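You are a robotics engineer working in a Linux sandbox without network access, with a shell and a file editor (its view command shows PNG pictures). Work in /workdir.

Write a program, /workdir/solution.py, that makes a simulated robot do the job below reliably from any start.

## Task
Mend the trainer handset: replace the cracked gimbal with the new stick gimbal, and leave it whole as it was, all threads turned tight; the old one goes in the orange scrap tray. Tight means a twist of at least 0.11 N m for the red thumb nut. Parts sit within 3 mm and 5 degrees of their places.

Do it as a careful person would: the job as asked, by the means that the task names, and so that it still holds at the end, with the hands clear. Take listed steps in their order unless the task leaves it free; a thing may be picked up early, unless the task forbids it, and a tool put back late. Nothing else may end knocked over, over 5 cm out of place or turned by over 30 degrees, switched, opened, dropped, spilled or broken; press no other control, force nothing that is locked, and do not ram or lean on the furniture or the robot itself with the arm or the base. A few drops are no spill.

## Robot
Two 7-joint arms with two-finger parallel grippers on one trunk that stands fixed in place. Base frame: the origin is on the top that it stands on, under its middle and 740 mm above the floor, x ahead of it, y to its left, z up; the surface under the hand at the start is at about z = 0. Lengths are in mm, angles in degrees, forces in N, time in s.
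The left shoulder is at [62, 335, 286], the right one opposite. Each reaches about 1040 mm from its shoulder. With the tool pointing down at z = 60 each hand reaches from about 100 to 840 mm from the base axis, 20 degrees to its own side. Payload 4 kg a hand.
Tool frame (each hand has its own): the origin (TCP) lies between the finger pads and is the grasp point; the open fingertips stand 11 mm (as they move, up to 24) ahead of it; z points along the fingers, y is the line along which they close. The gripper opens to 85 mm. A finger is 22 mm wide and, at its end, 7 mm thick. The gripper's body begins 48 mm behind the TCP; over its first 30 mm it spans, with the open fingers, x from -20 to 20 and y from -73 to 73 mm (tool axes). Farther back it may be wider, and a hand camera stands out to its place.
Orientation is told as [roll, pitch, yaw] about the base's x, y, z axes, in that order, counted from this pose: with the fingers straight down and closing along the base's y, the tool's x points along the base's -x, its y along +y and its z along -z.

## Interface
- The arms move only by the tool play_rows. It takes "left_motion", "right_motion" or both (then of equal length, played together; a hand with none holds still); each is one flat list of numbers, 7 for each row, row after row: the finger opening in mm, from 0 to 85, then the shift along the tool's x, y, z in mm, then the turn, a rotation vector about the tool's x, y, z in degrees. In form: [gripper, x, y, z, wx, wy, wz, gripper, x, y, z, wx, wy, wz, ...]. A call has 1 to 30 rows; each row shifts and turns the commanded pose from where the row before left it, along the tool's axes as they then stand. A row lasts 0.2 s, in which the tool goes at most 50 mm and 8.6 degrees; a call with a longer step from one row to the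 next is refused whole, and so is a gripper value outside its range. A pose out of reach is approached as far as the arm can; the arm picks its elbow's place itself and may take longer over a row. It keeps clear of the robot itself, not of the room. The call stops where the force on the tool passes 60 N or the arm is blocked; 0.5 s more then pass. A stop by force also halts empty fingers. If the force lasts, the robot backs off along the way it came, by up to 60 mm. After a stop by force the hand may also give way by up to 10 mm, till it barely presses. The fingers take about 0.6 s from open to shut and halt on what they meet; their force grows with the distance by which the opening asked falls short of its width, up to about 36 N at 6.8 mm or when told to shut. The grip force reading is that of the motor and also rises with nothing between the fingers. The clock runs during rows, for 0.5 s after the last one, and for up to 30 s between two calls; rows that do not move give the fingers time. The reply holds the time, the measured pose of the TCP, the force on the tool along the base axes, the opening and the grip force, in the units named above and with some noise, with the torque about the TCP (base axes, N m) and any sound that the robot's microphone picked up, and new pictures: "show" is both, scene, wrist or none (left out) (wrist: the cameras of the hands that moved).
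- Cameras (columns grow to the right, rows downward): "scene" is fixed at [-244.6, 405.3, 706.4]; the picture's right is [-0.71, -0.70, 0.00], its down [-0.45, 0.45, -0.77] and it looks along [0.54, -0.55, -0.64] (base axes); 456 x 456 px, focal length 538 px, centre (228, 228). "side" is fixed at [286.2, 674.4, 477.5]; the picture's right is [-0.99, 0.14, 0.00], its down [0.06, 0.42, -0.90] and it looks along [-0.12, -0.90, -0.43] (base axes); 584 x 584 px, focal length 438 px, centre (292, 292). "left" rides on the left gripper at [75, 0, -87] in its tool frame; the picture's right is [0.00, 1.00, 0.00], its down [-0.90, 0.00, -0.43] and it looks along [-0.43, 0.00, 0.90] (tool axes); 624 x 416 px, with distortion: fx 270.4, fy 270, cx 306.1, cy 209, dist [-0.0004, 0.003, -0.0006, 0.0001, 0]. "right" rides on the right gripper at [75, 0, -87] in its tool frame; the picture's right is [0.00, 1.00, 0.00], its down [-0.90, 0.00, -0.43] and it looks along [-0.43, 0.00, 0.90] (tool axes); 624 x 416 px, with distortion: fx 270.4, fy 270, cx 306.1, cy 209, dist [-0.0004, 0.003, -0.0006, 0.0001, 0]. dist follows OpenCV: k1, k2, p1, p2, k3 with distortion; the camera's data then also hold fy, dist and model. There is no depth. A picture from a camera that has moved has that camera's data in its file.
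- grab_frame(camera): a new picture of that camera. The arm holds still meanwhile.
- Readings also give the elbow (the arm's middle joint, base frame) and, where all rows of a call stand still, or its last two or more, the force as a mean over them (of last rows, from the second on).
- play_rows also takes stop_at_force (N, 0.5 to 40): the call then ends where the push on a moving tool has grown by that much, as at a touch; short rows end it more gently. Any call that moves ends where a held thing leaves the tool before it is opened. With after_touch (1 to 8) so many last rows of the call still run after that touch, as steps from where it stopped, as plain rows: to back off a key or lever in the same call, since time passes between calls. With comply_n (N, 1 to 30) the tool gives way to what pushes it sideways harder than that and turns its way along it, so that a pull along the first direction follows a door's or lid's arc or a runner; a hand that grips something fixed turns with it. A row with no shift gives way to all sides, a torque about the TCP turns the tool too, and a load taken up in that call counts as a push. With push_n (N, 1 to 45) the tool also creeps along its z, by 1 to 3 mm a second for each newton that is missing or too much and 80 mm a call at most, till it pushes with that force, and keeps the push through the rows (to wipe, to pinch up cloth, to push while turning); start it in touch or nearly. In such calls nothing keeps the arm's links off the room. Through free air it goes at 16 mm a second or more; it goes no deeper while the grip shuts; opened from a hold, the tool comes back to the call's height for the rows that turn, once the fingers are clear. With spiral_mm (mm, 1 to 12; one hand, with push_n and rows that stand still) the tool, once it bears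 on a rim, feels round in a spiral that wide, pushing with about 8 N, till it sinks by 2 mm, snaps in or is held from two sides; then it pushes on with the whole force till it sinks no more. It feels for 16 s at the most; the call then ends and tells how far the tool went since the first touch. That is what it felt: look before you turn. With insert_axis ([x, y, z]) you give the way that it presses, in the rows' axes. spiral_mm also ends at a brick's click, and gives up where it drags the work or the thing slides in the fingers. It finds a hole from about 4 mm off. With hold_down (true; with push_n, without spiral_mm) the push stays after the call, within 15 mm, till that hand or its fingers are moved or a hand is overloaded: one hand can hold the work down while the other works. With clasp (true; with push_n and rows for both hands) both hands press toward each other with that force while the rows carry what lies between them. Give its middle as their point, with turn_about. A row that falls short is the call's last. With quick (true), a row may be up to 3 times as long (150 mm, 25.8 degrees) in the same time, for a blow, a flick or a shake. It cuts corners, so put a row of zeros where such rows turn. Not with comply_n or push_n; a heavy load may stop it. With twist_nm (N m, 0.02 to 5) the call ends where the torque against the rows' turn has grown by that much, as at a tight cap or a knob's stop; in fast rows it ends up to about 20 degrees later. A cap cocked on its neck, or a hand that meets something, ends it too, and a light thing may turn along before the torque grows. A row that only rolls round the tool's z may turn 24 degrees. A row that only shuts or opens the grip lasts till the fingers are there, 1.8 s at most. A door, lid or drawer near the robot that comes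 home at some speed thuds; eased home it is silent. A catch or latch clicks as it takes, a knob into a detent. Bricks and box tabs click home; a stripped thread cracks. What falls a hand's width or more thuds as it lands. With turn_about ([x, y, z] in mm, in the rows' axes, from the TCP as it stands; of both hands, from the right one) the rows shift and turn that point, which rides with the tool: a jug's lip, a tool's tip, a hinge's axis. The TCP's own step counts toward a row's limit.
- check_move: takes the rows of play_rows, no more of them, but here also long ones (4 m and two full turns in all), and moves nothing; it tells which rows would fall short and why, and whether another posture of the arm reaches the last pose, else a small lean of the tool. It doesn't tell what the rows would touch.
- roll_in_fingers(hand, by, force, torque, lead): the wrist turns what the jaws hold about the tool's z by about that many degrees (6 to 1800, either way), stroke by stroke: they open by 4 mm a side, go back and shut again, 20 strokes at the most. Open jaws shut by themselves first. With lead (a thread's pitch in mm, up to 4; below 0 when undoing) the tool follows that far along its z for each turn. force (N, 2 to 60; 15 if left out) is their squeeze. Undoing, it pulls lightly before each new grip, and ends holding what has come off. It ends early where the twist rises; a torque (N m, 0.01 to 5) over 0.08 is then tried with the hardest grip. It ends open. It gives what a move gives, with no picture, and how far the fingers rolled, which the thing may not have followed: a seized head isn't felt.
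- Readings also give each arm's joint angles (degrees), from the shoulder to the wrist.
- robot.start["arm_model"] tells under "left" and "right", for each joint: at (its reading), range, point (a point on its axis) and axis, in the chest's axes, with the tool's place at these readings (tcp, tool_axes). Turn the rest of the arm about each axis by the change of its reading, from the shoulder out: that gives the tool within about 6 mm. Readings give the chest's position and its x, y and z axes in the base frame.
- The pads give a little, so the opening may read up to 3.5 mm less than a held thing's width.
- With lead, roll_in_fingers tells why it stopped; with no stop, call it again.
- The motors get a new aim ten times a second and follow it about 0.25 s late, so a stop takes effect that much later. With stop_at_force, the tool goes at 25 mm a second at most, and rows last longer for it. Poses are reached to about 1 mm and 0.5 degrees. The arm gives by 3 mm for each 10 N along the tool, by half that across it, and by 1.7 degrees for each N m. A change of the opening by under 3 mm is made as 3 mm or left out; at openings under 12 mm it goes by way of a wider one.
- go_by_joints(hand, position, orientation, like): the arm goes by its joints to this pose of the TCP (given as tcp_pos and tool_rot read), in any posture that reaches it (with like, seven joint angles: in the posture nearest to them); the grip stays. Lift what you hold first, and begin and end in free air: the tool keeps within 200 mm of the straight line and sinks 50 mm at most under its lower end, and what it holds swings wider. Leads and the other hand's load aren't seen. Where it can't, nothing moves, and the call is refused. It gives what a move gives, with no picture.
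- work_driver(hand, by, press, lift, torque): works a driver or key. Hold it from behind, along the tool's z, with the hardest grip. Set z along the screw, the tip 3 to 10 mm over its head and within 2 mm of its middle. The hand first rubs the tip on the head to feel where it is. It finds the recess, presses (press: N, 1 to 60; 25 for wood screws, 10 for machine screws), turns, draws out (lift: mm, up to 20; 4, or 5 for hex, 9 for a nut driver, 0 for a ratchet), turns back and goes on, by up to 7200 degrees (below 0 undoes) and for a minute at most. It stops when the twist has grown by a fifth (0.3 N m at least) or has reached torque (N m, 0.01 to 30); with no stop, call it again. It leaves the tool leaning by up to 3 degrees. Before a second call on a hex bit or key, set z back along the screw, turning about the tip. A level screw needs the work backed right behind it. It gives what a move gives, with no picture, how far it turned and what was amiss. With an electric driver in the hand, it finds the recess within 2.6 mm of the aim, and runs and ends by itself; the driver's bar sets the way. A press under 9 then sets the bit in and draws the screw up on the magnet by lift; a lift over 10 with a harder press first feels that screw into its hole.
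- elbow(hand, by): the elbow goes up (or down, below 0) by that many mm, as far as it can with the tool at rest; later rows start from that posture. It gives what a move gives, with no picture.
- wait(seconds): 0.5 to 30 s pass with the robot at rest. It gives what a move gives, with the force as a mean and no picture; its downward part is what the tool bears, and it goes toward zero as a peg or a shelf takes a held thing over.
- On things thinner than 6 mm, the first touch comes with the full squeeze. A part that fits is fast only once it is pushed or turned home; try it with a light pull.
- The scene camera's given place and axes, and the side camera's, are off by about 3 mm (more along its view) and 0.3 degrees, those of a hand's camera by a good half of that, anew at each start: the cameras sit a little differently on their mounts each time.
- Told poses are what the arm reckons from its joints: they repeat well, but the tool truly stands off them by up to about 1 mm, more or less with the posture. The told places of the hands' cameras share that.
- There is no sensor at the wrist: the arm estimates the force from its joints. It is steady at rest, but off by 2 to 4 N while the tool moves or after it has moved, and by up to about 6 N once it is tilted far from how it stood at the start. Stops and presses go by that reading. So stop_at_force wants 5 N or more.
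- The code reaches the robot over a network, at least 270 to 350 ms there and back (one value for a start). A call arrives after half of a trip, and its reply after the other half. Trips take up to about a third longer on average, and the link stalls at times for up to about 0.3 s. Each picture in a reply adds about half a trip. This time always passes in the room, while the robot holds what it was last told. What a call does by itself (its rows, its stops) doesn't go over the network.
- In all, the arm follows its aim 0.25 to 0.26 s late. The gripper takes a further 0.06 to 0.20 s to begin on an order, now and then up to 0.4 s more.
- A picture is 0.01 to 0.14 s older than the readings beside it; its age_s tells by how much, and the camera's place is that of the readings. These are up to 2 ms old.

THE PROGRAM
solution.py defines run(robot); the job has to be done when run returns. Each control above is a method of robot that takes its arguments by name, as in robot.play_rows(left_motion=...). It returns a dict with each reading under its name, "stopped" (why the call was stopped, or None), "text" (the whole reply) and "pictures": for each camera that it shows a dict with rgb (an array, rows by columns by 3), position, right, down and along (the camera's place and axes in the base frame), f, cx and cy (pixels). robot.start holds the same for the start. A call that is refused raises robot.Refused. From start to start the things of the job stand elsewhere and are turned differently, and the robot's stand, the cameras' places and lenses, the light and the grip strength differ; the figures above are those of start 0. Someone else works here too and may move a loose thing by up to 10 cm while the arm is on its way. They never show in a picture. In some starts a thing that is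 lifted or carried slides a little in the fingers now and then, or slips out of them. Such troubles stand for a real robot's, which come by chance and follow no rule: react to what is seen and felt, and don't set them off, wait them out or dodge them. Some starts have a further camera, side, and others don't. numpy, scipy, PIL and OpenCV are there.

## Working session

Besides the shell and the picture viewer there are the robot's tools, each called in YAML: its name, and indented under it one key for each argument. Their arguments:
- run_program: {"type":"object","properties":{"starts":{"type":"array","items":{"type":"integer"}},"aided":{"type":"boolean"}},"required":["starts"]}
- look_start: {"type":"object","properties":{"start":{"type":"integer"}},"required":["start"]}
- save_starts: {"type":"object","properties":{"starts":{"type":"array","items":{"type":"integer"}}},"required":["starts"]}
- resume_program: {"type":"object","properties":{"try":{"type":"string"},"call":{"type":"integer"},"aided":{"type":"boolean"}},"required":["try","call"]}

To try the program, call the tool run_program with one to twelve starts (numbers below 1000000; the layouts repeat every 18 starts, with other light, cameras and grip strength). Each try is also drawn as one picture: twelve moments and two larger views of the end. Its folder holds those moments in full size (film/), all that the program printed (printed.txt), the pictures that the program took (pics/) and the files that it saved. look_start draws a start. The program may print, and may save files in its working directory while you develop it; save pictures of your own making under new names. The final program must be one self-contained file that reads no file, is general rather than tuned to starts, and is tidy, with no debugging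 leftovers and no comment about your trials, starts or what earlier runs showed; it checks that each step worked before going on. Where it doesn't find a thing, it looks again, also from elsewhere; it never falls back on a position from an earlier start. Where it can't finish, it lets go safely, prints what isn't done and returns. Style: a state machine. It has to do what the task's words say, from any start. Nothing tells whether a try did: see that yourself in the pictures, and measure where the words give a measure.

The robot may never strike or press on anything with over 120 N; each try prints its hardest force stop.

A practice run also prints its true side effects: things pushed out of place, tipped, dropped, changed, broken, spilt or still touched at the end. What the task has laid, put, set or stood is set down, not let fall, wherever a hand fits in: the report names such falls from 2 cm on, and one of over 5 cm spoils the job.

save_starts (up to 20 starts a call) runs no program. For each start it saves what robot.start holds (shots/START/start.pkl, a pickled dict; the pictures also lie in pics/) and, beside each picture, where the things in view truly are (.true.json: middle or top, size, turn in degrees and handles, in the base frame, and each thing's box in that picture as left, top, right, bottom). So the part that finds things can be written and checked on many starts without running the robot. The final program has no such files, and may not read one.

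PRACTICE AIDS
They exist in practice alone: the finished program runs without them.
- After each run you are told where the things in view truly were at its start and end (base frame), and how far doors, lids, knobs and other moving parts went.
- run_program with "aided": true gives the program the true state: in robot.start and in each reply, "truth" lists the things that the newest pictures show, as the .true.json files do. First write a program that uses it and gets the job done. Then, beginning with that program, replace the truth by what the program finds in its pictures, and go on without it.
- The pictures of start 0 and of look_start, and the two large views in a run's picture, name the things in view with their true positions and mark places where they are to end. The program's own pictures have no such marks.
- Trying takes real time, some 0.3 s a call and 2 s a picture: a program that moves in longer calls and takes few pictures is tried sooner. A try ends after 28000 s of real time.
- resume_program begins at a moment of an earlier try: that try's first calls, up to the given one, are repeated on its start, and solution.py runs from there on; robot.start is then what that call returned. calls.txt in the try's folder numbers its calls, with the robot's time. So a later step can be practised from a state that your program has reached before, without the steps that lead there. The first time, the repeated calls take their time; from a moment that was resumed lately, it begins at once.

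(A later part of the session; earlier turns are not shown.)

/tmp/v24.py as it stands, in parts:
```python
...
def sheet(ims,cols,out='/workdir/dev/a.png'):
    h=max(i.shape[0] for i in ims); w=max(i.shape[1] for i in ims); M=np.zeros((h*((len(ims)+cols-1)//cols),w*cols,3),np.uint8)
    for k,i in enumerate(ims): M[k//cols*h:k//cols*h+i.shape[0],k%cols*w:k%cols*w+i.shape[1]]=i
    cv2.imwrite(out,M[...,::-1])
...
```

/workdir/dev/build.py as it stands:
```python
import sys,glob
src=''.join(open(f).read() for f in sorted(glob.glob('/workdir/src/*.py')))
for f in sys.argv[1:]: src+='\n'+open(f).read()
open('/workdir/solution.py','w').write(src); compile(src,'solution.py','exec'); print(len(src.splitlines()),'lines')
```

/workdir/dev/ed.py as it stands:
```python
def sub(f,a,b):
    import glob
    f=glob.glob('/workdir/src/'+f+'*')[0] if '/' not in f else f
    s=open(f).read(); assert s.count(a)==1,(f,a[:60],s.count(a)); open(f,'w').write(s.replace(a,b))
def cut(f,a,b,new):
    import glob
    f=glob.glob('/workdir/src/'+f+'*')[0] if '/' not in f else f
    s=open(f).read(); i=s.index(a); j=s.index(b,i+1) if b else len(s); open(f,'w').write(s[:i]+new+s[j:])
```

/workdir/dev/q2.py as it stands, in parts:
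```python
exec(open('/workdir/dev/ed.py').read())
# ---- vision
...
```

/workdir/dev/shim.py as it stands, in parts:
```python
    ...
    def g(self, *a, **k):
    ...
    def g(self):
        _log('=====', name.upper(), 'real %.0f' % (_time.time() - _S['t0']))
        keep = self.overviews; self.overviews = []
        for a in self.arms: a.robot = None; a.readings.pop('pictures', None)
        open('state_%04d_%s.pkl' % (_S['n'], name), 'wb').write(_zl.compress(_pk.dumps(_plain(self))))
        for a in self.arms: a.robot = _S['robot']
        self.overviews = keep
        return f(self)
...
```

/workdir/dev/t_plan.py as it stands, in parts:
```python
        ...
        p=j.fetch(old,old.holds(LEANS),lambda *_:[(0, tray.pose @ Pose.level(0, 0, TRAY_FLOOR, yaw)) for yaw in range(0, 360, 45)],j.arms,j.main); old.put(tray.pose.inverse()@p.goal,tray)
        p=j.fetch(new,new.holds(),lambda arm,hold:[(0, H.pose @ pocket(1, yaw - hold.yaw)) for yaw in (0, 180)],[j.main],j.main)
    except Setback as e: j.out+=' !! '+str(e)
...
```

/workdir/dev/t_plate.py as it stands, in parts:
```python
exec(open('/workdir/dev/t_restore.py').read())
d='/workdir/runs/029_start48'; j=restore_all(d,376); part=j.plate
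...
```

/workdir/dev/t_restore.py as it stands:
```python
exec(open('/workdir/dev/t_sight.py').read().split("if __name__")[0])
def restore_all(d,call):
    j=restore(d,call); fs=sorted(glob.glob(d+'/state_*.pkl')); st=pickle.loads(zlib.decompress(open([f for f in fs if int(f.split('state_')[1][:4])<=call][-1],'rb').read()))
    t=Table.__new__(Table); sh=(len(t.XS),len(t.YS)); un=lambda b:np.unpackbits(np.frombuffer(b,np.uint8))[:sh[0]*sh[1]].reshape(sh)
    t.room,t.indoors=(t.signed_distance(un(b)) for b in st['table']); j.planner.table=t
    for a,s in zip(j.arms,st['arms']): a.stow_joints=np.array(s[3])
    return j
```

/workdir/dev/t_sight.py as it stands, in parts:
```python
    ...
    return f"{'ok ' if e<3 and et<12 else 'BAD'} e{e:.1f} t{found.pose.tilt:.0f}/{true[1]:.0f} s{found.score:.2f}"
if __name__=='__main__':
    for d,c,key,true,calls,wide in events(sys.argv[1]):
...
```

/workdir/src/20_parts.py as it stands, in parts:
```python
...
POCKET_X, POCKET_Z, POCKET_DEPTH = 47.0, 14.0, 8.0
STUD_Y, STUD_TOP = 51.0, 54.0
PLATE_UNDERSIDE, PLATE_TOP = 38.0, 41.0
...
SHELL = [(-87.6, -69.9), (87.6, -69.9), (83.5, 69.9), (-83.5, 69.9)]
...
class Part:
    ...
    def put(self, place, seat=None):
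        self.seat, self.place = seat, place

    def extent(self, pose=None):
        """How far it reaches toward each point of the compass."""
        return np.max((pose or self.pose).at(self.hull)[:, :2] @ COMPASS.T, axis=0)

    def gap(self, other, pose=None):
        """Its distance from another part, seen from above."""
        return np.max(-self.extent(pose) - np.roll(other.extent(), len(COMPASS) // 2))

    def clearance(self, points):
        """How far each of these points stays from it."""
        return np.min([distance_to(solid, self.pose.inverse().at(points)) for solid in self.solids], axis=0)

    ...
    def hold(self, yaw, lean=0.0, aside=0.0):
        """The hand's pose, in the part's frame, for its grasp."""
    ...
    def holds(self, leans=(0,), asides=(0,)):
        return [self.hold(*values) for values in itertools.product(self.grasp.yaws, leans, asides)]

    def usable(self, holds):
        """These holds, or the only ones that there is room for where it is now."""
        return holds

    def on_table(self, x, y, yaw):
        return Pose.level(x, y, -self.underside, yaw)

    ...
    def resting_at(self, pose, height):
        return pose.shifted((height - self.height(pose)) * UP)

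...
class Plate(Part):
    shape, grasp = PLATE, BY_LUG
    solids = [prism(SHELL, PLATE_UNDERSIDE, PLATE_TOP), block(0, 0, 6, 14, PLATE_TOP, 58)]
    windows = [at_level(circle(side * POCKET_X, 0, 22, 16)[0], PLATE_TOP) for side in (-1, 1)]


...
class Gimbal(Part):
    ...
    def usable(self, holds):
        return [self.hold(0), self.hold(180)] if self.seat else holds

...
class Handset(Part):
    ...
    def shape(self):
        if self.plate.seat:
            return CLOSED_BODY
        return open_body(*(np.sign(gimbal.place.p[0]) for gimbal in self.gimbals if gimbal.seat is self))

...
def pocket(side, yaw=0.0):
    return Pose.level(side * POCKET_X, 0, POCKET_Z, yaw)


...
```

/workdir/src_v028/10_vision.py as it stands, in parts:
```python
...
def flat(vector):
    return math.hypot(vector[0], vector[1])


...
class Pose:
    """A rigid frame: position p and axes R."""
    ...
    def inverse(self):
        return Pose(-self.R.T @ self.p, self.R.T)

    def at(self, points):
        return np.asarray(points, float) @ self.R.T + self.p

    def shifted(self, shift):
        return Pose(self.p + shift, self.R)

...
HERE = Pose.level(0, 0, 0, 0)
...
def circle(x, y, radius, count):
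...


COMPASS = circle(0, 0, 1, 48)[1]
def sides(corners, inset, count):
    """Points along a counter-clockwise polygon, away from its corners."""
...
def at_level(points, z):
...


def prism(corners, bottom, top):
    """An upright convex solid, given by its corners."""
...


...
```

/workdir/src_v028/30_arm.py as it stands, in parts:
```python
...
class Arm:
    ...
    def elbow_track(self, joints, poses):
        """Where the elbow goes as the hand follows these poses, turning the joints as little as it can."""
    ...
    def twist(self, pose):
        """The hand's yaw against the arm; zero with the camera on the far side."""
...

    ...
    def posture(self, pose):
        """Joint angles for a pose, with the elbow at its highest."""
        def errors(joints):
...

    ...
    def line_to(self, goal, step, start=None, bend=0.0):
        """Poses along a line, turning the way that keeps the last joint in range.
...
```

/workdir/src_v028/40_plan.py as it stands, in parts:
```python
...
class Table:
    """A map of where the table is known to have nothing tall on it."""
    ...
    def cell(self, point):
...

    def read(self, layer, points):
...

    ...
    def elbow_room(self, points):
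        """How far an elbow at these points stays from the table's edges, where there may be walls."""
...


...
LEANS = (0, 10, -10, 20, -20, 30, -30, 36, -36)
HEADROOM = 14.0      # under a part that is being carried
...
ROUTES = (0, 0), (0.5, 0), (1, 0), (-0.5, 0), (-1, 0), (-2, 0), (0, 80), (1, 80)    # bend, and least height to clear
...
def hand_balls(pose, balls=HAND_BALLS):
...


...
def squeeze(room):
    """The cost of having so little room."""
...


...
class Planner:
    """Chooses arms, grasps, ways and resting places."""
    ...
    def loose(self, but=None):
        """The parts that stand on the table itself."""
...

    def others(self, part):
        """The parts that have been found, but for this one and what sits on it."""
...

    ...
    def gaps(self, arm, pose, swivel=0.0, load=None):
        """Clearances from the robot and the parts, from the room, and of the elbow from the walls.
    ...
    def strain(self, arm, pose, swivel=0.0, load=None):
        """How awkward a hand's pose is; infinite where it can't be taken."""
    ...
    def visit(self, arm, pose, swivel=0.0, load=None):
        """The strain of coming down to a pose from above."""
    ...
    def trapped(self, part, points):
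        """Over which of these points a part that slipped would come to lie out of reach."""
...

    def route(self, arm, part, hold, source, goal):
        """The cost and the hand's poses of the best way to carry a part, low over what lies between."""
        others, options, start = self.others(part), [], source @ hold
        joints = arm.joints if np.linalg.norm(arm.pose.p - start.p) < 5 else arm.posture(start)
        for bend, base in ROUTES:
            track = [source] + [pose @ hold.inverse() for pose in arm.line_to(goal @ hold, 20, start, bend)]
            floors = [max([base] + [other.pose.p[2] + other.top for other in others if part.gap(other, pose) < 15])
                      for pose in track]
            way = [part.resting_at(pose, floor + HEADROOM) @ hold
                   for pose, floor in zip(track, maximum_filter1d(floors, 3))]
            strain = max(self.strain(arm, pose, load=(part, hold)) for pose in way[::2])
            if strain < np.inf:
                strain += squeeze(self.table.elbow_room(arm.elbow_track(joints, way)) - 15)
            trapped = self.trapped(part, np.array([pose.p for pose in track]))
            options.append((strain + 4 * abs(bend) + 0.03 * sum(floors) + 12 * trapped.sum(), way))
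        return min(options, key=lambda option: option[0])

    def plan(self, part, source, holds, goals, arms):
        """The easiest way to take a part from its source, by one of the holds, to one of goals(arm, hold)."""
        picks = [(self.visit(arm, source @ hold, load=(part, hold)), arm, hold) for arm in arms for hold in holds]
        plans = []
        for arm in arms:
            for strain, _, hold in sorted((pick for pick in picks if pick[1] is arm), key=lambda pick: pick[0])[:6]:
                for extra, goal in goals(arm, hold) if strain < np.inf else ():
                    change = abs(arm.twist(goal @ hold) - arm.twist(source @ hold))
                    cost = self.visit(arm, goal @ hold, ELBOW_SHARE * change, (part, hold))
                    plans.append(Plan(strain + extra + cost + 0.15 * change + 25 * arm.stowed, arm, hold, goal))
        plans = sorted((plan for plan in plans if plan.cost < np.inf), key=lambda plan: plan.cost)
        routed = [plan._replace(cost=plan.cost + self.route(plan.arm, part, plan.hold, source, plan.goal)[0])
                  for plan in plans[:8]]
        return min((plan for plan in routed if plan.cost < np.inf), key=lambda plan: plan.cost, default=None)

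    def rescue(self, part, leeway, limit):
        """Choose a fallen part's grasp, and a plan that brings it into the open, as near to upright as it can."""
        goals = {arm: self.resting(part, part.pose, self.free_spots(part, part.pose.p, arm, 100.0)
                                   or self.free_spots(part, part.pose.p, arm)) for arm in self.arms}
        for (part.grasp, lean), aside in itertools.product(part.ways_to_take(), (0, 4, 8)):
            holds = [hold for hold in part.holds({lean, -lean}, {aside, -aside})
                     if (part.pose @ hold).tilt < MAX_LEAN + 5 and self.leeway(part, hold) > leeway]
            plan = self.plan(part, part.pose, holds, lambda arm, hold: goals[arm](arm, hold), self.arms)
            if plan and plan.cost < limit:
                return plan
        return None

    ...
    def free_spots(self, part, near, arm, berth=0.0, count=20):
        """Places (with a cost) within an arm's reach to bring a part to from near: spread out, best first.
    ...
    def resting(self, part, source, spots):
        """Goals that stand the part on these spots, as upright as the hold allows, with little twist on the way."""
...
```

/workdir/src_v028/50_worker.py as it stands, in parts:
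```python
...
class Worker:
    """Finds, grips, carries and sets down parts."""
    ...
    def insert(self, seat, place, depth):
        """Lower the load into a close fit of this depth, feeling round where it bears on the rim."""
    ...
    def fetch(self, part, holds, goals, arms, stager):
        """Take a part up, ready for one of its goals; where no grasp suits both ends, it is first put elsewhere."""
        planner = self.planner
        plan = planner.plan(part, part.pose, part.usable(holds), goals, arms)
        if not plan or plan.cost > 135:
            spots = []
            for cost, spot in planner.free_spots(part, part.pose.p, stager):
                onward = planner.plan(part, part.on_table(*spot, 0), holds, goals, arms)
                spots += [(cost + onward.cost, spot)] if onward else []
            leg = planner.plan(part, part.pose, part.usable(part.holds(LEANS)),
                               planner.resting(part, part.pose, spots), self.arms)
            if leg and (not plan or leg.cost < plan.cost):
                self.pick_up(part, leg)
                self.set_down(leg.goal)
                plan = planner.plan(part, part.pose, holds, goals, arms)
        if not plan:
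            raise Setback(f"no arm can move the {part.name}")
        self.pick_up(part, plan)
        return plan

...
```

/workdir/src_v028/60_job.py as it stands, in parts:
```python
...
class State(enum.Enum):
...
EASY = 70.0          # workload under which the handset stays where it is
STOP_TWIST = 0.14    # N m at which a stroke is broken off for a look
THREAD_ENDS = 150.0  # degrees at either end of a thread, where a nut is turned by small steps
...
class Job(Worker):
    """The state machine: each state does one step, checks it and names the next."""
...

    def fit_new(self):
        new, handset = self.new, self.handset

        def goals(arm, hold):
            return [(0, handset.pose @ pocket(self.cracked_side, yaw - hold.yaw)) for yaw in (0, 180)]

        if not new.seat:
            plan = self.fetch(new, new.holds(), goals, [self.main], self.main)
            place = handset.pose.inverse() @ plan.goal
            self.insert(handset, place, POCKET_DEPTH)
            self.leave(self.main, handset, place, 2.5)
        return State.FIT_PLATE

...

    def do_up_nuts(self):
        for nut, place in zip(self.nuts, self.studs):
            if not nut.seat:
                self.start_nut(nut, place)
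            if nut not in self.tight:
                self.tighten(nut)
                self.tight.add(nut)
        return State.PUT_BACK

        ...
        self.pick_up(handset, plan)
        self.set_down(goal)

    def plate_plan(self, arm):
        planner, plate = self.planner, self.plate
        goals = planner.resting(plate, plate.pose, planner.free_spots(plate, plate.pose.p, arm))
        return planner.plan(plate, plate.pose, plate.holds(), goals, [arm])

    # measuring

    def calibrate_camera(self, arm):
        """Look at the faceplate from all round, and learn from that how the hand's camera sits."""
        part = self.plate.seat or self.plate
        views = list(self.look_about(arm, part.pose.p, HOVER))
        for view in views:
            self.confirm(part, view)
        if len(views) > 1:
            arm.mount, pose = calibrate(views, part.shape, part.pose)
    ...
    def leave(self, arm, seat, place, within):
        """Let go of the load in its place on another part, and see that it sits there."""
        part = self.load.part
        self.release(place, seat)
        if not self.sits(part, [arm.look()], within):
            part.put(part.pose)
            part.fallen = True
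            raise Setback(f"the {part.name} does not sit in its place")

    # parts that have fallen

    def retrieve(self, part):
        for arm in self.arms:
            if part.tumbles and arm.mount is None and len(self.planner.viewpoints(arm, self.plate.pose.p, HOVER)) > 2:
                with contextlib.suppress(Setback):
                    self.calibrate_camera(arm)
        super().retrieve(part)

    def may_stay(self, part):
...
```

```bash
cd /workdir; python - <<'E'
exec(open('/workdir/dev/ed.py').read())
cut('40','    def route(self','    def plan(self','''    def floors(self, part, hold, track):
        """The heights that a part has to clear along a track: other parts' tops, and anything on unknown ground."""
        rooms = [self.table.clearance(np.vstack([hand_balls(pose @ hold), at_level(pose.at(part.hull), 0)]))
                 for pose in track]
        tops = [max([0] + [other.pose.p[2] + other.top for other in self.others(part) if part.gap(other, pose) < 15])
                for pose in track]
        return np.where(np.less(rooms, min(rooms[0], rooms[-1], 0) - 10), Table.TALLEST, tops)

    def route(self, arm, part, hold, source, goal):
        """The cost and the hand's poses of the best way to carry a part, low over what lies between."""
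        options, start = [], source @ hold
        joints = arm.joints if np.linalg.norm(arm.pose.p - start.p) < 5 else arm.posture(start)
        for bend, base in ROUTES:
            track = [source] + [pose @ hold.inverse() for pose in arm.line_to(goal @ hold, 20, start, bend)]
            floors = np.maximum(self.floors(part, hold, track), base)
            way = [part.resting_at(pose, floor + HEADROOM) @ hold
                   for pose, floor in zip(track, maximum_filter1d(floors, 3))]
            strains = [self.strain(arm, pose, load=(part, hold)) for pose in way[::2]]
            cost = max(strains) + 4 * abs(bend) + 0.03 * floors.sum() + 100 * (floors.max() == Table.TALLEST)
            if cost < np.inf:
                cost += squeeze(self.table.elbow_room(arm.elbow_track(joints, way)) - 15)
                cost += 12 * self.trapped(part, np.array([pose.p for pose in track])).sum()
            options.append((cost, strains.count(np.inf), way))
        cost, _, way = min(options, key=lambda option: option[:2])
        return cost, way

''')
sub('20',"solids = [prism(SHELL, PLATE_UNDERSIDE, PLATE_TOP), block","solids = [prism(sides(SHELL, 0, 4)[0], PLATE_UNDERSIDE, PLATE_TOP), block")
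cut('60','    def fit_new(self','    def do_up_nuts','''    def fit_new(self):
        if not self.new.seat:
            self.fit_part(self.new, lambda hold: [pocket(self.cracked_side, yaw - hold.yaw) for yaw in (0, 180)],
                          POCKET_DEPTH)
        return State.FIT_PLATE

    def fit_plate(self):
        if not self.plate.seat:
            self.fit_part(self.plate, lambda hold: [HERE], STUD_TOP - PLATE_UNDERSIDE)
        return State.DO_UP_NUTS

''')
sub('60','''    # parts that have fallen
''','''    def fit_part(self, part, places, depth):
        """Fit a part to the handset at one of places(hold), with the main arm if that can get it there."""
        handset = self.handset

        def goals(arm, hold):
            return [(0 if arm is self.main else OTHER_ARM, handset.pose @ place) for place in places(hold)]

        plan = self.fetch(part, part.holds(), goals, self.arms, self.main)
        place = handset.pose.inverse() @ plan.goal
        self.insert(handset, place, depth)
        self.leave(plan.arm, handset, place, 2.5)

    # parts that have fallen
''')
sub('60','''STOP_TWIST =''','''OTHER_ARM = 250.0    # cost of fitting a part with the arm whose camera may not be calibrated
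STOP_TWIST =''')
sub('60',"    # measuring\n","    # measuring and fitting\n")
E
cat > dev/t_far.py <<'E'
exec(open('/workdir/dev/t_restore.py').read())
class Stop(Exception): pass
def trial(d,call,place=None):
    j=restore_all(d,call); st=pickle.loads(zlib.decompress(open([f for f in sorted(glob.glob(d+'/state_*.pkl')) if int(f.split('state_')[1][:4])<=call][-1],'rb').read()))
    ps=j.planner.parts
    for p,(pl,seat) in zip(ps,st['parts']): p.put(pl and Pose(*pl),None if seat is None else ps[seat])
    j.main=j.arms[st['main']]; j.cracked_side=st['side']
    if place: j.plate.put(j.plate.on_table(*place))
    def pick(part,plan):
        c,way=j.planner.route(plan.arm,part,plan.hold,part.pose,plan.goal)
        print('   pick',plan.arm.hand,'c%.0f'%plan.cost,'lean%.0f'%plan.hold.tilt,part.pose.p[:2],'->',plan.goal.p[:2],'zmax %.0f'%max(w.p[2] for w in way),'room %.0f'%min(j.planner.gaps(plan.arm,w,load=(part,plan.hold))[1] for w in way))
    j.pick_up=pick; j.set_down=lambda g:j.plate.put(g); j.insert=lambda *a:None; j.leave=lambda *a:None
    t0=time.time(); print(d[-11:],call,place,'main',j.main.hand)
    try: j.fit_plate()
    except Setback as e: print('   !!',e)
    print('   %.0f s'%(time.time()-t0))
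if __name__=='__main__':
    trial('/workdir/runs/030_start10',546); trial('/workdir/runs/030_start10',553); trial('/workdir/runs/030_start3',793); trial('/workdir/runs/030_start3',668)
E
python dev/t_far.py
```

```text
030_start10 546 None main left
   pick right c239 lean0 [ 504.35 -469.97] -> [400. 265.] zmax 111 room 13
   pick left c42 lean0 [400. 265.] -> [273.16 -50.58] zmax 111 room 11
   9 s
030_start10 553 None main left
   pick right c524 lean0 [ 588.85 -489.66] -> [400. 265.] zmax 111 room -34
   pick left c42 lean0 [400. 265.] -> [273.16 -50.58] zmax 111 room 11
   8 s
/030_start3 793 None main right
   !! no arm can move the faceplate
   0 s
/030_start3 668 None main right
   pick right c156 lean0 [ 580.87 -350.19] -> [188.96 169.24] zmax 325 room 13
   1 s
```

```bash
cd /workdir; cat > dev/t_far2.py <<'E'
exec(open('/workdir/dev/t_far.py').read().split("if __name__")[0])
def get(d,call):
    j=restore_all(d,call); st=pickle.loads(zlib.decompress(open([f for f in sorted(glob.glob(d+'/state_*.pkl')) if int(f.split('state_')[1][:4])<=call][-1],'rb').read()))
    ps=j.planner.parts
    for p,(pl,seat) in zip(ps,st['parts']): p.put(pl and Pose(*pl),None if seat is None else ps[seat])
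    j.main=j.arms[st['main']]; return j
def show(j,poses,txt):
    pl=j.planner; tb=pl.table; im=np.dstack([(tb.room>0)*120+(tb.indoors>0)*50]*3).astype(np.uint8); im=cv2.resize(im,None,fx=2,fy=2,interpolation=0)
    P=lambda pts:[cv2.convexHull(np.array([tb.cell(q)[::-1] for q in pts]))*2]
    for q in poses: cv2.polylines(im,P(q.at(j.plate.hull)),True,(255,0,255) if q.p[2]>150 else (0,200,200),1)
    for part,c in zip(pl.parts,((0,0,255),(255,255,255),(255,128,0),(0,0,0),(0,0,0),(0,255,0),(255,0,0),(255,0,0))):
        if part.place: cv2.polylines(im,P(part.pose.at(part.hull)),True,c,2)
    for d in pl.feet: cv2.circle(im,tuple(2*c for c in tb.cell(d)[::-1]),18,(255,255,0),1)
    im=np.ascontiguousarray(im[::-1,::-1][100:-140,130:-130]); cv2.putText(im,txt,(3,14),0,.5,(255,255,0)); return im
if __name__=='__main__':
  ims=[]
  for d,c,goal in (('030_start10',553,(400,265)),('030_start3',793,None),('030_start3',668,None)):
    j=get('/workdir/runs/'+d,c); pl=j.planner; part=j.plate
    goals=(lambda *_:[(0,j.handset.pose)]) if not goal else pl.resting(part,part.pose,[(0,np.array(goal))])
    print(d,c,part.pose.p,[(a.hand,round(a.twist(part.pose@h)),np.round(pl.gaps(a,part.pose@h,load=(part,h)))  ,np.round(pl.gaps(a,j.handset.pose@h,load=(part,h)))) for a in j.arms for h in part.holds()])
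    p=pl.plan(part,part.pose,part.holds(),goals,j.arms)
    ims.append(show(j,[w@p.hold.inverse() for w in pl.route(p.arm,part,p.hold,part.pose,p.goal)[1][::3]] if p else [],d+' %d'%c))
  sheet(ims,2)
E
python dev/t_far2.py
```

```text
030_start10 553 [ 588.85 -489.66  -38.  ] [('left', 92, array([-inf,   0.,   0.]), array([ 91.,  71., 250.])), ('left', -88, array([-inf,   0.,   0.]), array([106.,  71., 250.])), ('right', 52, array([238., -39., 145.]), array([ 91.,  71., 260.])), ('right', -128, array([227., -39., 145.]), array([106.,  71., 260.]))]
030_start3 793 [327.54 476.85 -38.  ] [('left', -164, array([-inf,   0.,   0.]), array([-inf,   0.,   0.])), ('left', 16, array([137.,  41., 255.]), array([-inf,   0.,   0.])), ('right', 153, array([-inf,   0.,   0.]), array([ 45., 154., 170.])), ('right', -27, array([-inf,   0.,   0.]), array([ 45., 154., 170.]))]
030_start3 668 [ 580.87 -350.19  -38.  ] [('left', 132, array([-inf,   0.,   0.]), array([-inf,   0.,   0.])), ('left', -48, array([-inf,   0.,   0.]), array([-inf,   0.,   0.])), ('right', 82, array([281.,  31., 115.]), array([ 45., 154., 170.])), ('right', -98, array([281.,  31., 115.]), array([ 45., 154., 170.]))]
```

View /workdir/dev/a.png

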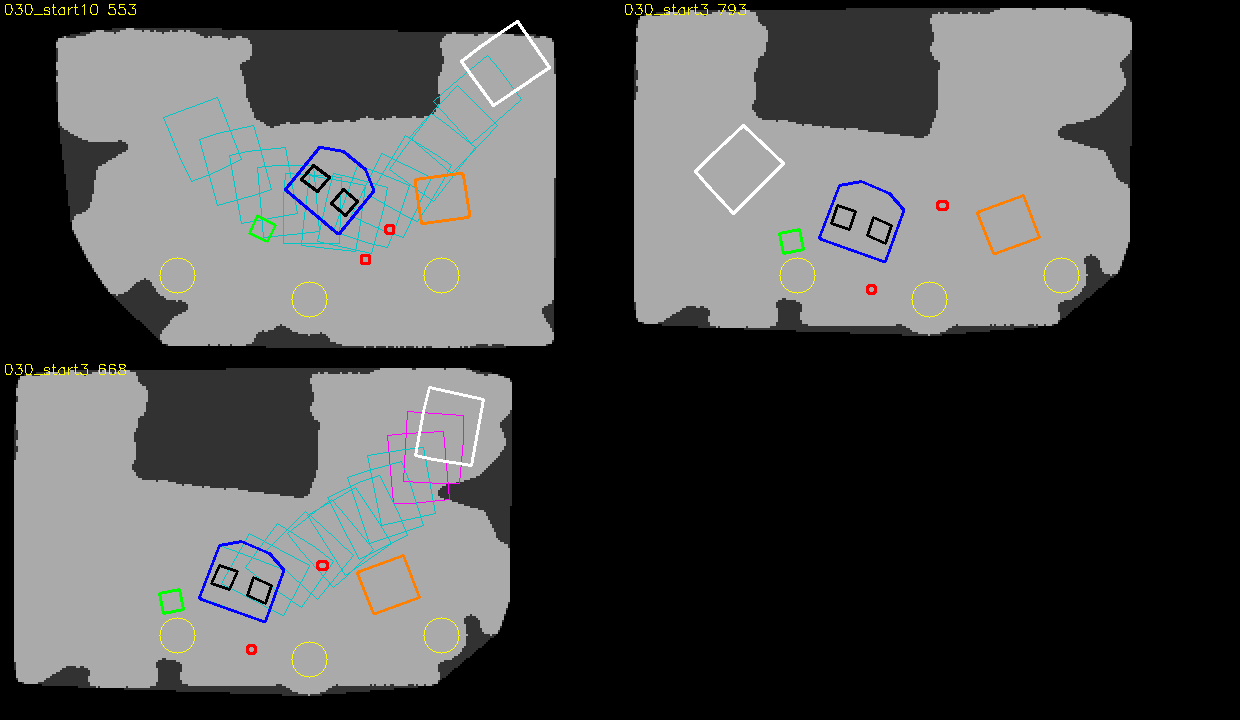

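```bash
cd /workdir; cat > /tmp/t.py <<'E'
exec(open('/workdir/dev/t_far2.py').read().split("if __name__=='__main__':\n  ims")[0])
j=get('/workdir/runs/030_start3',793); pl=j.planner; part=j.plate; L,R=j.arms
sp=pl.free_spots(part,part.pose.p,R); print([(round(c),s.tolist()) for c,s in sp])
for c,s in sp:
    on=pl.plan(part,part.on_table(*s,0),part.holds(),lambda *_:[(0,j.handset.pose)],[R]); h=part.hold(270)
    print(s,on and round(on.cost),[round(min(999,pl.visit(L,g@h,0,(part,h)))) for _,g in pl.resting(part,part.pose,[(0,s)])(L,h)], flat(s-L.shoulder[:2]))
print(L.upper,L.fore,L.wrist_back)
E
python /tmp/t.py
```

```text
[(65, [460.0, -155.0]), (67, [505.0, -170.0]), (68, [550.0, -170.0]), (71, [505.0, -215.0]), (73, [550.0, -215.0]), (73, [460.0, -200.0]), (76, [595.0, -215.0]), (77, [550.0, -260.0]), (80, [415.0, -155.0]), (82, [565.0, -305.0]), (83, [595.0, -170.0]), (85, [595.0, -260.0]), (93, [595.0, -350.0]), (97, [415.0, -200.0]), (98, [370.0, -125.0]), (100, [610.0, -305.0]), (110, [550.0, -350.0]), (116, [370.0, -170.0])]
[ 460. -155.] None [1, 1, 3] 628.8488791434712
[ 505. -170.] None [1, 2, 4] 669.5270814537677
[ 550. -170.] None [10, 11, 12] 700.2523779324138
[ 505. -215.] None [999, 999, 999] 703.7774312948661
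[ 550. -215.] None [999, 999, 999] 733.0685866956788
[ 460. -200.] None [1, 1, 3] 664.1815059153635
[ 595. -215.] None [999, 999, 999] 763.8890186407971
[ 550. -260.] None [999, 999, 999] 767.1217066411301
[ 415. -155.] None [1, 1, 3] 601.2187894602098
[ 565. -305.] None [999, 999, 999] 811.5052882144392
[ 595. -170.] None [999, 999, 999] 732.4549629840732
[ 595. -260.] None [999, 999, 999] 796.6257545422443
[ 595. -350.] None [999, 999, 999] 865.410256930203
[ 415. -200.] None [3, 1, 3] 638.0832177702216
[ 370. -125.] None [1, 1, 3] 550.7446893071235
[ 610. -305.] None [999, 999, 999] 840.2545523827883
[ 550. -350.] None [999, 999, 999] 838.3305033219298
[ 370. -170.] None [1, 1, 3] 588.4775890380193
420.71154251733105 314.4716772807446 309.5003231016601
```

```bash
cd /workdir; cat > /tmp/t.py <<'E'
exec(open('/workdir/dev/t_far2.py').read().split("if __name__=='__main__':\n  ims")[0])
j=get('/workdir/runs/030_start3',793); pl=j.planner; part=j.plate; L,R=j.arms
for yaw in range(0,360,30):
    src=part.on_table(415,-155,yaw); out=[]
    for h in part.holds():
        ch=abs(R.twist(j.handset.pose@h)-R.twist(src@h))
        out.append((round(R.twist(src@h)),round(R.twist(j.handset.pose@h)),np.round(pl.gaps(R,j.handset.pose@h,0.3*ch,(part,h))).tolist(),round(min(999,pl.route(R,part,h,src,j.handset.pose)[0]))))
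    print(yaw,out)
print([(round(g.yaw)) for _,g in pl.resting(part,part.pose,[(0,np.array([415,-155]))])(L,part.hold(270))])
E
python /tmp/t.py
```

```text
0 [(-116, 84, [-45.0, 154.0, -30.0], 49), (64, -96, [-19.0, 154.0, 0.0], 28)]
30 [(-86, 84, [-29.0, 154.0, -10.0], 47), (94, -96, [-41.0, 154.0, -25.0], 32)]
60 [(-56, 84, [-0.0, 154.0, 15.0], 41), (124, -96, [-42.0, 154.0, -40.0], 39)]
90 [(-26, 84, [35.0, 154.0, 45.0], 35), (154, -96, [-28.0, 154.0, -55.0], 80)]
120 [(4, 84, [45.0, 154.0, 77.0], 30), (-176, -96, [45.0, 154.0, 77.0], 999)]
150 [(34, 84, [45.0, 154.0, 110.0], 34), (-146, -96, [45.0, 154.0, 110.0], 37)]
180 [(64, 84, [45.0, 154.0, 145.0], 32), (-116, -96, [45.0, 154.0, 145.0], 35)]
210 [(94, 84, [45.0, 154.0, 160.0], 29), (-86, -96, [45.0, 154.0, 160.0], 29)]
240 [(124, 84, [45.0, 154.0, 120.0], 31), (-56, -96, [45.0, 154.0, 120.0], 30)]
270 [(154, 84, [45.0, 154.0, 87.0], 39), (-26, -96, [45.0, 154.0, 87.0], 36)]
300 [(-176, 84, [-22.0, 154.0, -60.0], 999), (4, -96, [45.0, 154.0, 54.0], 32)]
330 [(-146, 84, [-37.0, 154.0, -45.0], 62), (34, -96, [12.0, 154.0, 25.0], 28)]
[-128, -173, -83]
```

```bash
cd /workdir; python - <<'E'
exec(open('/workdir/dev/ed.py').read())
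sub('40','''        return np.where(np.less(rooms, min(rooms[0], rooms[-1], 0) - 10), Table.TALLEST, tops)
''','''        away = 10 * np.arange(len(track))    # only at its ends may a way be as cramped as they are
        least = np.min([0 * away, rooms[0] + away, rooms[-1] + away[::-1]], axis=0) - 10
        return np.where(rooms < least, Table.TALLEST, tops)
''')
sub('40','''    def rescue(self''','''    def stopover(self, part, holds, goals, arms, stager):
        """A plan that puts a part down within the stager's reach, where it can be taken on to one of its goals."""
        yaw, spots = goals(stager, holds[0])[0][1].yaw, []
        for cost, spot in self.free_spots(part, part.pose.p, stager):
            onward = self.plan(part, part.on_table(*spot, yaw), holds, goals, arms)
            spots += [(cost + onward.cost, spot)] if onward else []
        aligned = [(cost, part.on_table(*spot, yaw + turn)) for cost, spot in spots for turn in (0, -45, 45)]
        stops = (lambda *_: aligned) if part.shape.period == 360 else self.resting(part, part.pose, spots)
        return self.plan(part, part.pose, part.usable(part.holds(LEANS)), stops, self.arms)

    def rescue(self''')
cut('50',"            spots = []\n            for cost, spot in planner.free_spots(part, part.pose.p, stager)","            if leg and","            leg = planner.stopover(part, holds, goals, arms, stager)\n")
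E
cat > dev/t_any.py <<'E'
# the plate (or new gimbal) lies anywhere on the known table: is there a way back to the handset?
exec(open('/workdir/dev/t_far2.py').read().split("if __name__=='__main__':\n  ims")[0])
rng=np.random.default_rng(int(sys.argv[1])); kind=sys.argv[2]; mode=sys.argv[3]; N=int(sys.argv[4])
for n in map(int,sys.argv[5:]):
    d=glob.glob(f'/workdir/runs/02[28]_start{n}')[0]; call=int(sorted(glob.glob(d+('/state_*fit_plate.pkl' if kind=='plate' else '/state_*fit_new.pkl')))[0].split('state_')[1][:4])
    out=[]
    for k in range(N):
        j=get(d,call); pl=j.planner; part=j.plate if kind=='plate' else j.new; j.cracked_side=1; home=part.pose
        for a in j.arms: a.stowed=a is not j.main
        for _ in range(300):
            if mode=='near': a=rng.uniform(0,6.28); pose=home.shifted([100*np.cos(a),100*np.sin(a),0])
            else: pose=part.on_table(rng.uniform(50,620),rng.uniform(-600,600),rng.uniform(0,360))
            if pl.table.read(pl.table.room,pose.at(part.hull)).min()>0 and all(part.gap(o,pose)>10 for o in pl.loose(part)) and min(np.max(COMPASS@[x,y]-part.extent(pose))-r for x,y,r in pl.feet)>-10: break
        part.put(pose); txt=[]
        def pick(part,plan):
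            c,way=pl.route(plan.arm,part,plan.hold,part.pose,plan.goal); r=[pl.gaps(plan.arm,w,load=(part,plan.hold))[1] for w in way]
            txt.append('%s%.0f%s%s'%('M' if plan.arm is j.main else 'o',plan.cost,'^' if max(w.p[2] for w in way)>280 else '','(r%.0f/%.0f)'%(r[0],min(r)) if min(r)<-5 else ''))
        j.pick_up=pick; j.set_down=lambda g:part.put(g); j.insert=lambda *a:None; j.leave=lambda *a:None
        try: j.fit_plate() if kind=='plate' else j.fit_new()
        except Setback as e: txt.append('NONE@%.0f,%.0f,%.0f'%(*pose.p[:2],pose.yaw))
        out.append('>'.join(txt))
    print(n,' '.join(out),flush=True)
E
python dev/t_far.py; time ( timeout 500 python dev/t_any.py 1 plate near 6 36 37 38 39 41 42 43 44 45 > /tmp/a1.txt & timeout 500 python dev/t_any.py 1 plate near 6 46 47 48 49 50 51 52 53 40 > /tmp/a2.txt; wait); cat /tmp/a1.txt /tmp/a2.txt
```

```text
030_start10 546 None main left
   pick right c305 lean0 [ 504.35 -469.97] -> [273.16 -50.58] zmax 111 room 18
   6 s
030_start10 553 None main left
   pick right c620 lean0 [ 588.85 -489.66] -> [273.16 -50.58] zmax 111 room -34
   5 s
/030_start3 793 None main right
   pick left c172 lean0 [327.54 476.85] -> [ 460. -155.] zmax 111 room 8
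   pick right c58 lean0 [ 460. -155.] -> [189.28 169.33] zmax 111 room -4
   7 s
/030_start3 668 None main right
   pick right c75 lean0 [ 580.87 -350.19] -> [ 535. -245.] zmax 45 room 36
   pick right c41 lean0 [ 535. -245.] -> [188.96 169.24] zmax 111 room 17
   6 s
36 M41 M21 M31 M72 M76 M34
37 M31 M35 o73>M33 M39 M35 M34
38 M27 M27 M29 M30 M29 M27
39 M53 M60 M53 M78 M66 M59
41 M48 M88>M33 M84>M31 M83>M31 o197>M33 M83>M31
42 M29 M31 M33 M24 M28 M30
43 M41 M42 M46 M41 M43 M38
44 M53 M52 M51 M52 M52 M56
45 M53 M98>M32 M87>M32 M82>M32 M32 M82>M32
46 M39 o92>M38 M43 M37 M39 M39
47 M37 o73>M40 o80>M36 o90>M36 o78>M39 o79>M38
48 M29 M29 M30 M86>M28 M28 M27
49 M38 M45 o91>M32 o90>M32 M43 o90>M32
50 M141>M66 M58 M57 M137>M66 M173>M68 M59
51 M51 M37 M44 o76>M36 M55 M36
52 M25 M25 M24 M25 M25 M22
53 M35 M37 M33 M77 M35 M37
40 M41 M44 M72>M38 M108>M38 M86>M45 M114>M40
real	1m39.469s
user	2m32.930s
sys	0m2.179s
```

```bash
cd /workdir; ( timeout 280 python dev/t_any.py 2 plate any 6 36 37 38 39 41 42 43 44 45 46 47 48 49 50 51 52 53 40 > /tmp/a1.txt & timeout 280 python dev/t_any.py 3 new near 5 36 37 38 39 41 42 43 44 45 46 47 48 49 50 51 52 53 40 > /tmp/a2.txt; wait); cat /tmp/a1.txt; echo; cat /tmp/a2.txt; sed -i 's/p=j.fetch(new,new.holds(),lambda arm,hold:\[(0, H.pose @ pocket(1, yaw - hold.yaw)) for yaw in (0, 180)\],\[j.main\],j.main)/j.cracked_side=1; j.insert=j.leave=lambda *a:None; j.fit_new(); j.fit_plate()/' dev/t_plan.py; (python dev/t_plan.py 0 1 2 3 22 5 6 7 8 > /tmp/p1.txt &  python dev/t_plan.py 9 10 11 12 13 14 15 16 17 > /tmp/p2.txt; wait) & sleep 1
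```

```text
36 M56>M38 M74 M70 M60 M34 M120>M68
37 o117>M43 o217>M45 M129 o115>M33 M50 M69
38 M45 o71>M37 o253>M34 M46 o118>M34 M68
39 o274>M60 o231>M42 M40 o188>M52 o494^>M49 M41
41 M160>M31 o205>M43 o134>M43 M49 o151>M43 o143>M43
42 M68 M56 o134>M50 M129 M42 o298>M50
43 M51 M44 o246>M85 o178>M38 M166>M30 M49
44 M67 M58 o336 o334 o325 M57
45 M184>M36 M67 M47>M34 M85>M33 M187>M32 M63>M49
46 M146>M38 o137>M43 M177>M55 M69 M83 o340>M39
47 o261>M44 o142>M42 M75>M41 o94>M41 o78>M40 o302>M38
48 M59 M65 M102>M32 M53 M41 M69
49 NONE@180,224,108 o115>M44 M62 M84 o117>M37 M123>M37
50 M67 M125>M68 M304(r33/-12)>M75 M399>M90 M197>M65 M76

36 M46 M159>M34 M42 M58 M44
37 M30 M31 M45 M31 M26
38 M60 M277>M50 M60 M249>M84 M60
39 M43 M176>M31 o209>M28 o184>M34 M121>M33
41 M31 M66 M69 M71 M31
42 o61>M29 o61>M29 o61>M29 o60>M29 M41
43 M85>M31 M84>M32 M30 M34 M35
44 M48 M33 M128>M25 M33 M79>M28
45 M39 M67 M33 M37 M38
46 M49 M53 M102>M26 M53 M83>M27
47 M61 M66 M58 M50 M62
```

```bash
cd /workdir; cat > dev/ends.py <<'E'
# first frame in red, last frame in green+blue: anything that has moved shows in colour
import cv2,glob,sys,numpy as np
ims=[]
for d in sorted(glob.glob(f'/workdir/runs/{sys.argv[1]}_*')):
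    fs=sorted(glob.glob(d+'/film/*.png')); a,b=[cv2.imread(f,0) for f in (fs[0],fs[-1])]
    im=cv2.resize(np.dstack([b,b,a]),(330,330),interpolation=cv2.INTER_AREA); cv2.putText(im,d.split('start')[1],(3,16),0,.6,(0,255,255),2); ims.append(im)
while len(ims)%4: ims.append(0*ims[0])
cv2.imwrite('/workdir/dev/b.png',np.vstack([np.hstack(ims[i:i+4]) for i in range(0,len(ims),4)]))
E
python dev/ends.py 028
```

```text
(no output)
```

View /workdir/dev/b.png

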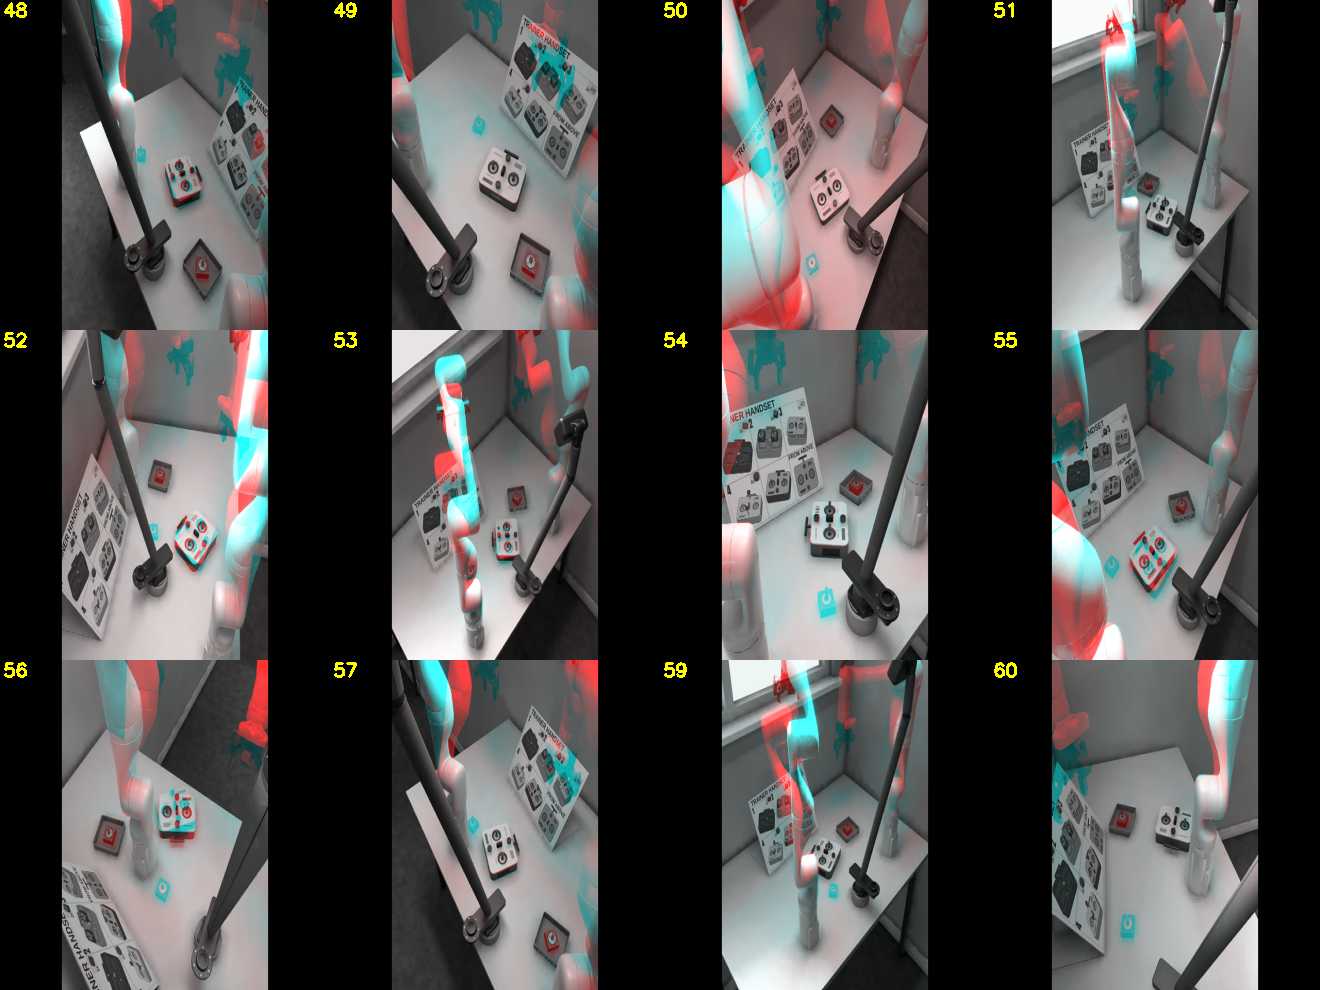

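```bash
cd /workdir; sleep 200; while pgrep -f t_plan.py >/dev/null; do sleep 5; done; cat /tmp/p1.txt /tmp/p2.txt > /tmp/plan_after.txt; python - <<'E'
import re
f=lambda p:[re.sub(r' \d+s$','',l.strip()).split(' | ') for l in open(p)]
for a,b in zip(f('/tmp/plan_before.txt'),f('/tmp/plan_after.txt')):
    print(a[0].split()[0],'same' if a==b[:len(a)] else '',b[-1][:60])
    for x,y in zip(a,b):
        if x!=y: print('    -',x[-150:],'\n    +',y[-150:])
E
```

```text
0  face r c23 lean0 [256. -79.](r39 e220)
    - new  r c84 lean10 [145.  70.](r128 e165) 
    + new  r c95 lean10 [145.  70.](r128 e165)
1 same face l c44 lean0 [213. -29.](r109 e180)
2  face r c28 lean0 [257. 285.](r46 e195)
    - crac r c208 lean0 [115. 145.](r143 e220) 
    + crac r c200 lean0 [115. 145.](r143 e220)
    - new  l c200 lean30 [ 85. 145.](r80 e255) 
    + new  l c202 lean30 [ 85. 145.](r80 e255)
3  face r c34 lean0 [192. 170.](r14 e203)
    - crac r c101 lean0 [340.  10.](r39 e161) 
    + crac r c97 lean0 [160. -50.](r194 e134)
    - crac l c37 lean0 [ 186. -193.](r39 e195) 
    + crac l c35 lean0 [ 186. -193.](r191 e165)
    - new  l c237 lean30 [265. 325.](r56 e300) 
    + new  l c231 lean30 [265. 325.](r56 e300)
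22  face l c41 lean0 [205.  43.](r32 e260)
    - new  r c64 lean0 [325. 190.](r52 e295) 
    + new  r c68 lean0 [325. 190.](r52 e295)
5 same face r c36 lean0 [277.  10.](r80 e235)
6 same face r c25 lean0 [ 313. -485.](r60 e118)
7 same face r c43 lean0 [223.  -9.](r18 e210)
8 same face r c55 lean0 [279.  86.](r21 e195)
9  face l c29 lean0 [317. 127.](r14 e235)
    - new  l c118 lean10 [205. -20.](r182 e200) 
    + new  l c117 lean10 [205. -20.](r182 e200)
10 same face l c27 lean0 [273. -52.](r43 e238)
11  face l c43 lean0 [ 213. -147.](r16 e198)
    - crac l c92 lean0 [ 400. -200.](r45 e190) 
    + crac l c98 lean0 [ 400. -200.](r45 e190)
12 same face l c28 lean0 [278. 148.](r113 e200)
13  face l c35 lean0 [302.  57.](r43 e210)
    - face l c101 lean0 [ 385. -185.](r46 e215) 
    + face l c101 lean0 [ 385. -185.](r43 e215)
14 same face r c55 lean0 [212. -36.](r16 e145)
15 same face l c44 lean0 [201. -28.](r43 e185)
16  face l c27 lean0 [238.   5.](r72 e262)
    - new  r c115 lean0 [295. 190.](r77 e171) 
    + new  r c110 lean0 [295. 190.](r77 e171)
17 same face r c37 lean0 [194. -68.](r26 e170)
```

```bash
cd /workdir; cat > dev/chaos4.py <<'E'

# ======== dev: fit with the other arm, hop over made-up unknown ground, and end once the plate is back
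OTHER_ARM = -150.0; _floors = Planner.floors; _carry4 = Worker.carry; _hop = [False]
def _fl(self, part, hold, track):
    f = _floors(self, part, hold, track); n = len(f)
    if _hop[0]: f[n // 3:n - 1] = Table.TALLEST
    return f
Planner.floors = _fl
def _c4(self, goal):
    part, arm, hold, _ = self.load
    _hop[0] = not isinstance(part, (Nut, Handset)) and not part.fallen
    _hop[0] = _hop[0] and self.planner.route(arm, part, hold, arm.aim @ hold.inverse(), goal)[0] < np.inf
    if _hop[0]: print('hop', part.name[:4], arm.hand[0], 'main' if arm is self.main else 'other')
    try: return _carry4(self, goal)
    finally: _hop[0] = False
Worker.carry = _c4
_fp4 = Job.fit_plate
def _end(self):
    _fp4(self); return State.DONE
Job.fit_plate = _end
E
python dev/build.py dev/shim.py dev/chaos4.py
```

```text
2257 lines
```

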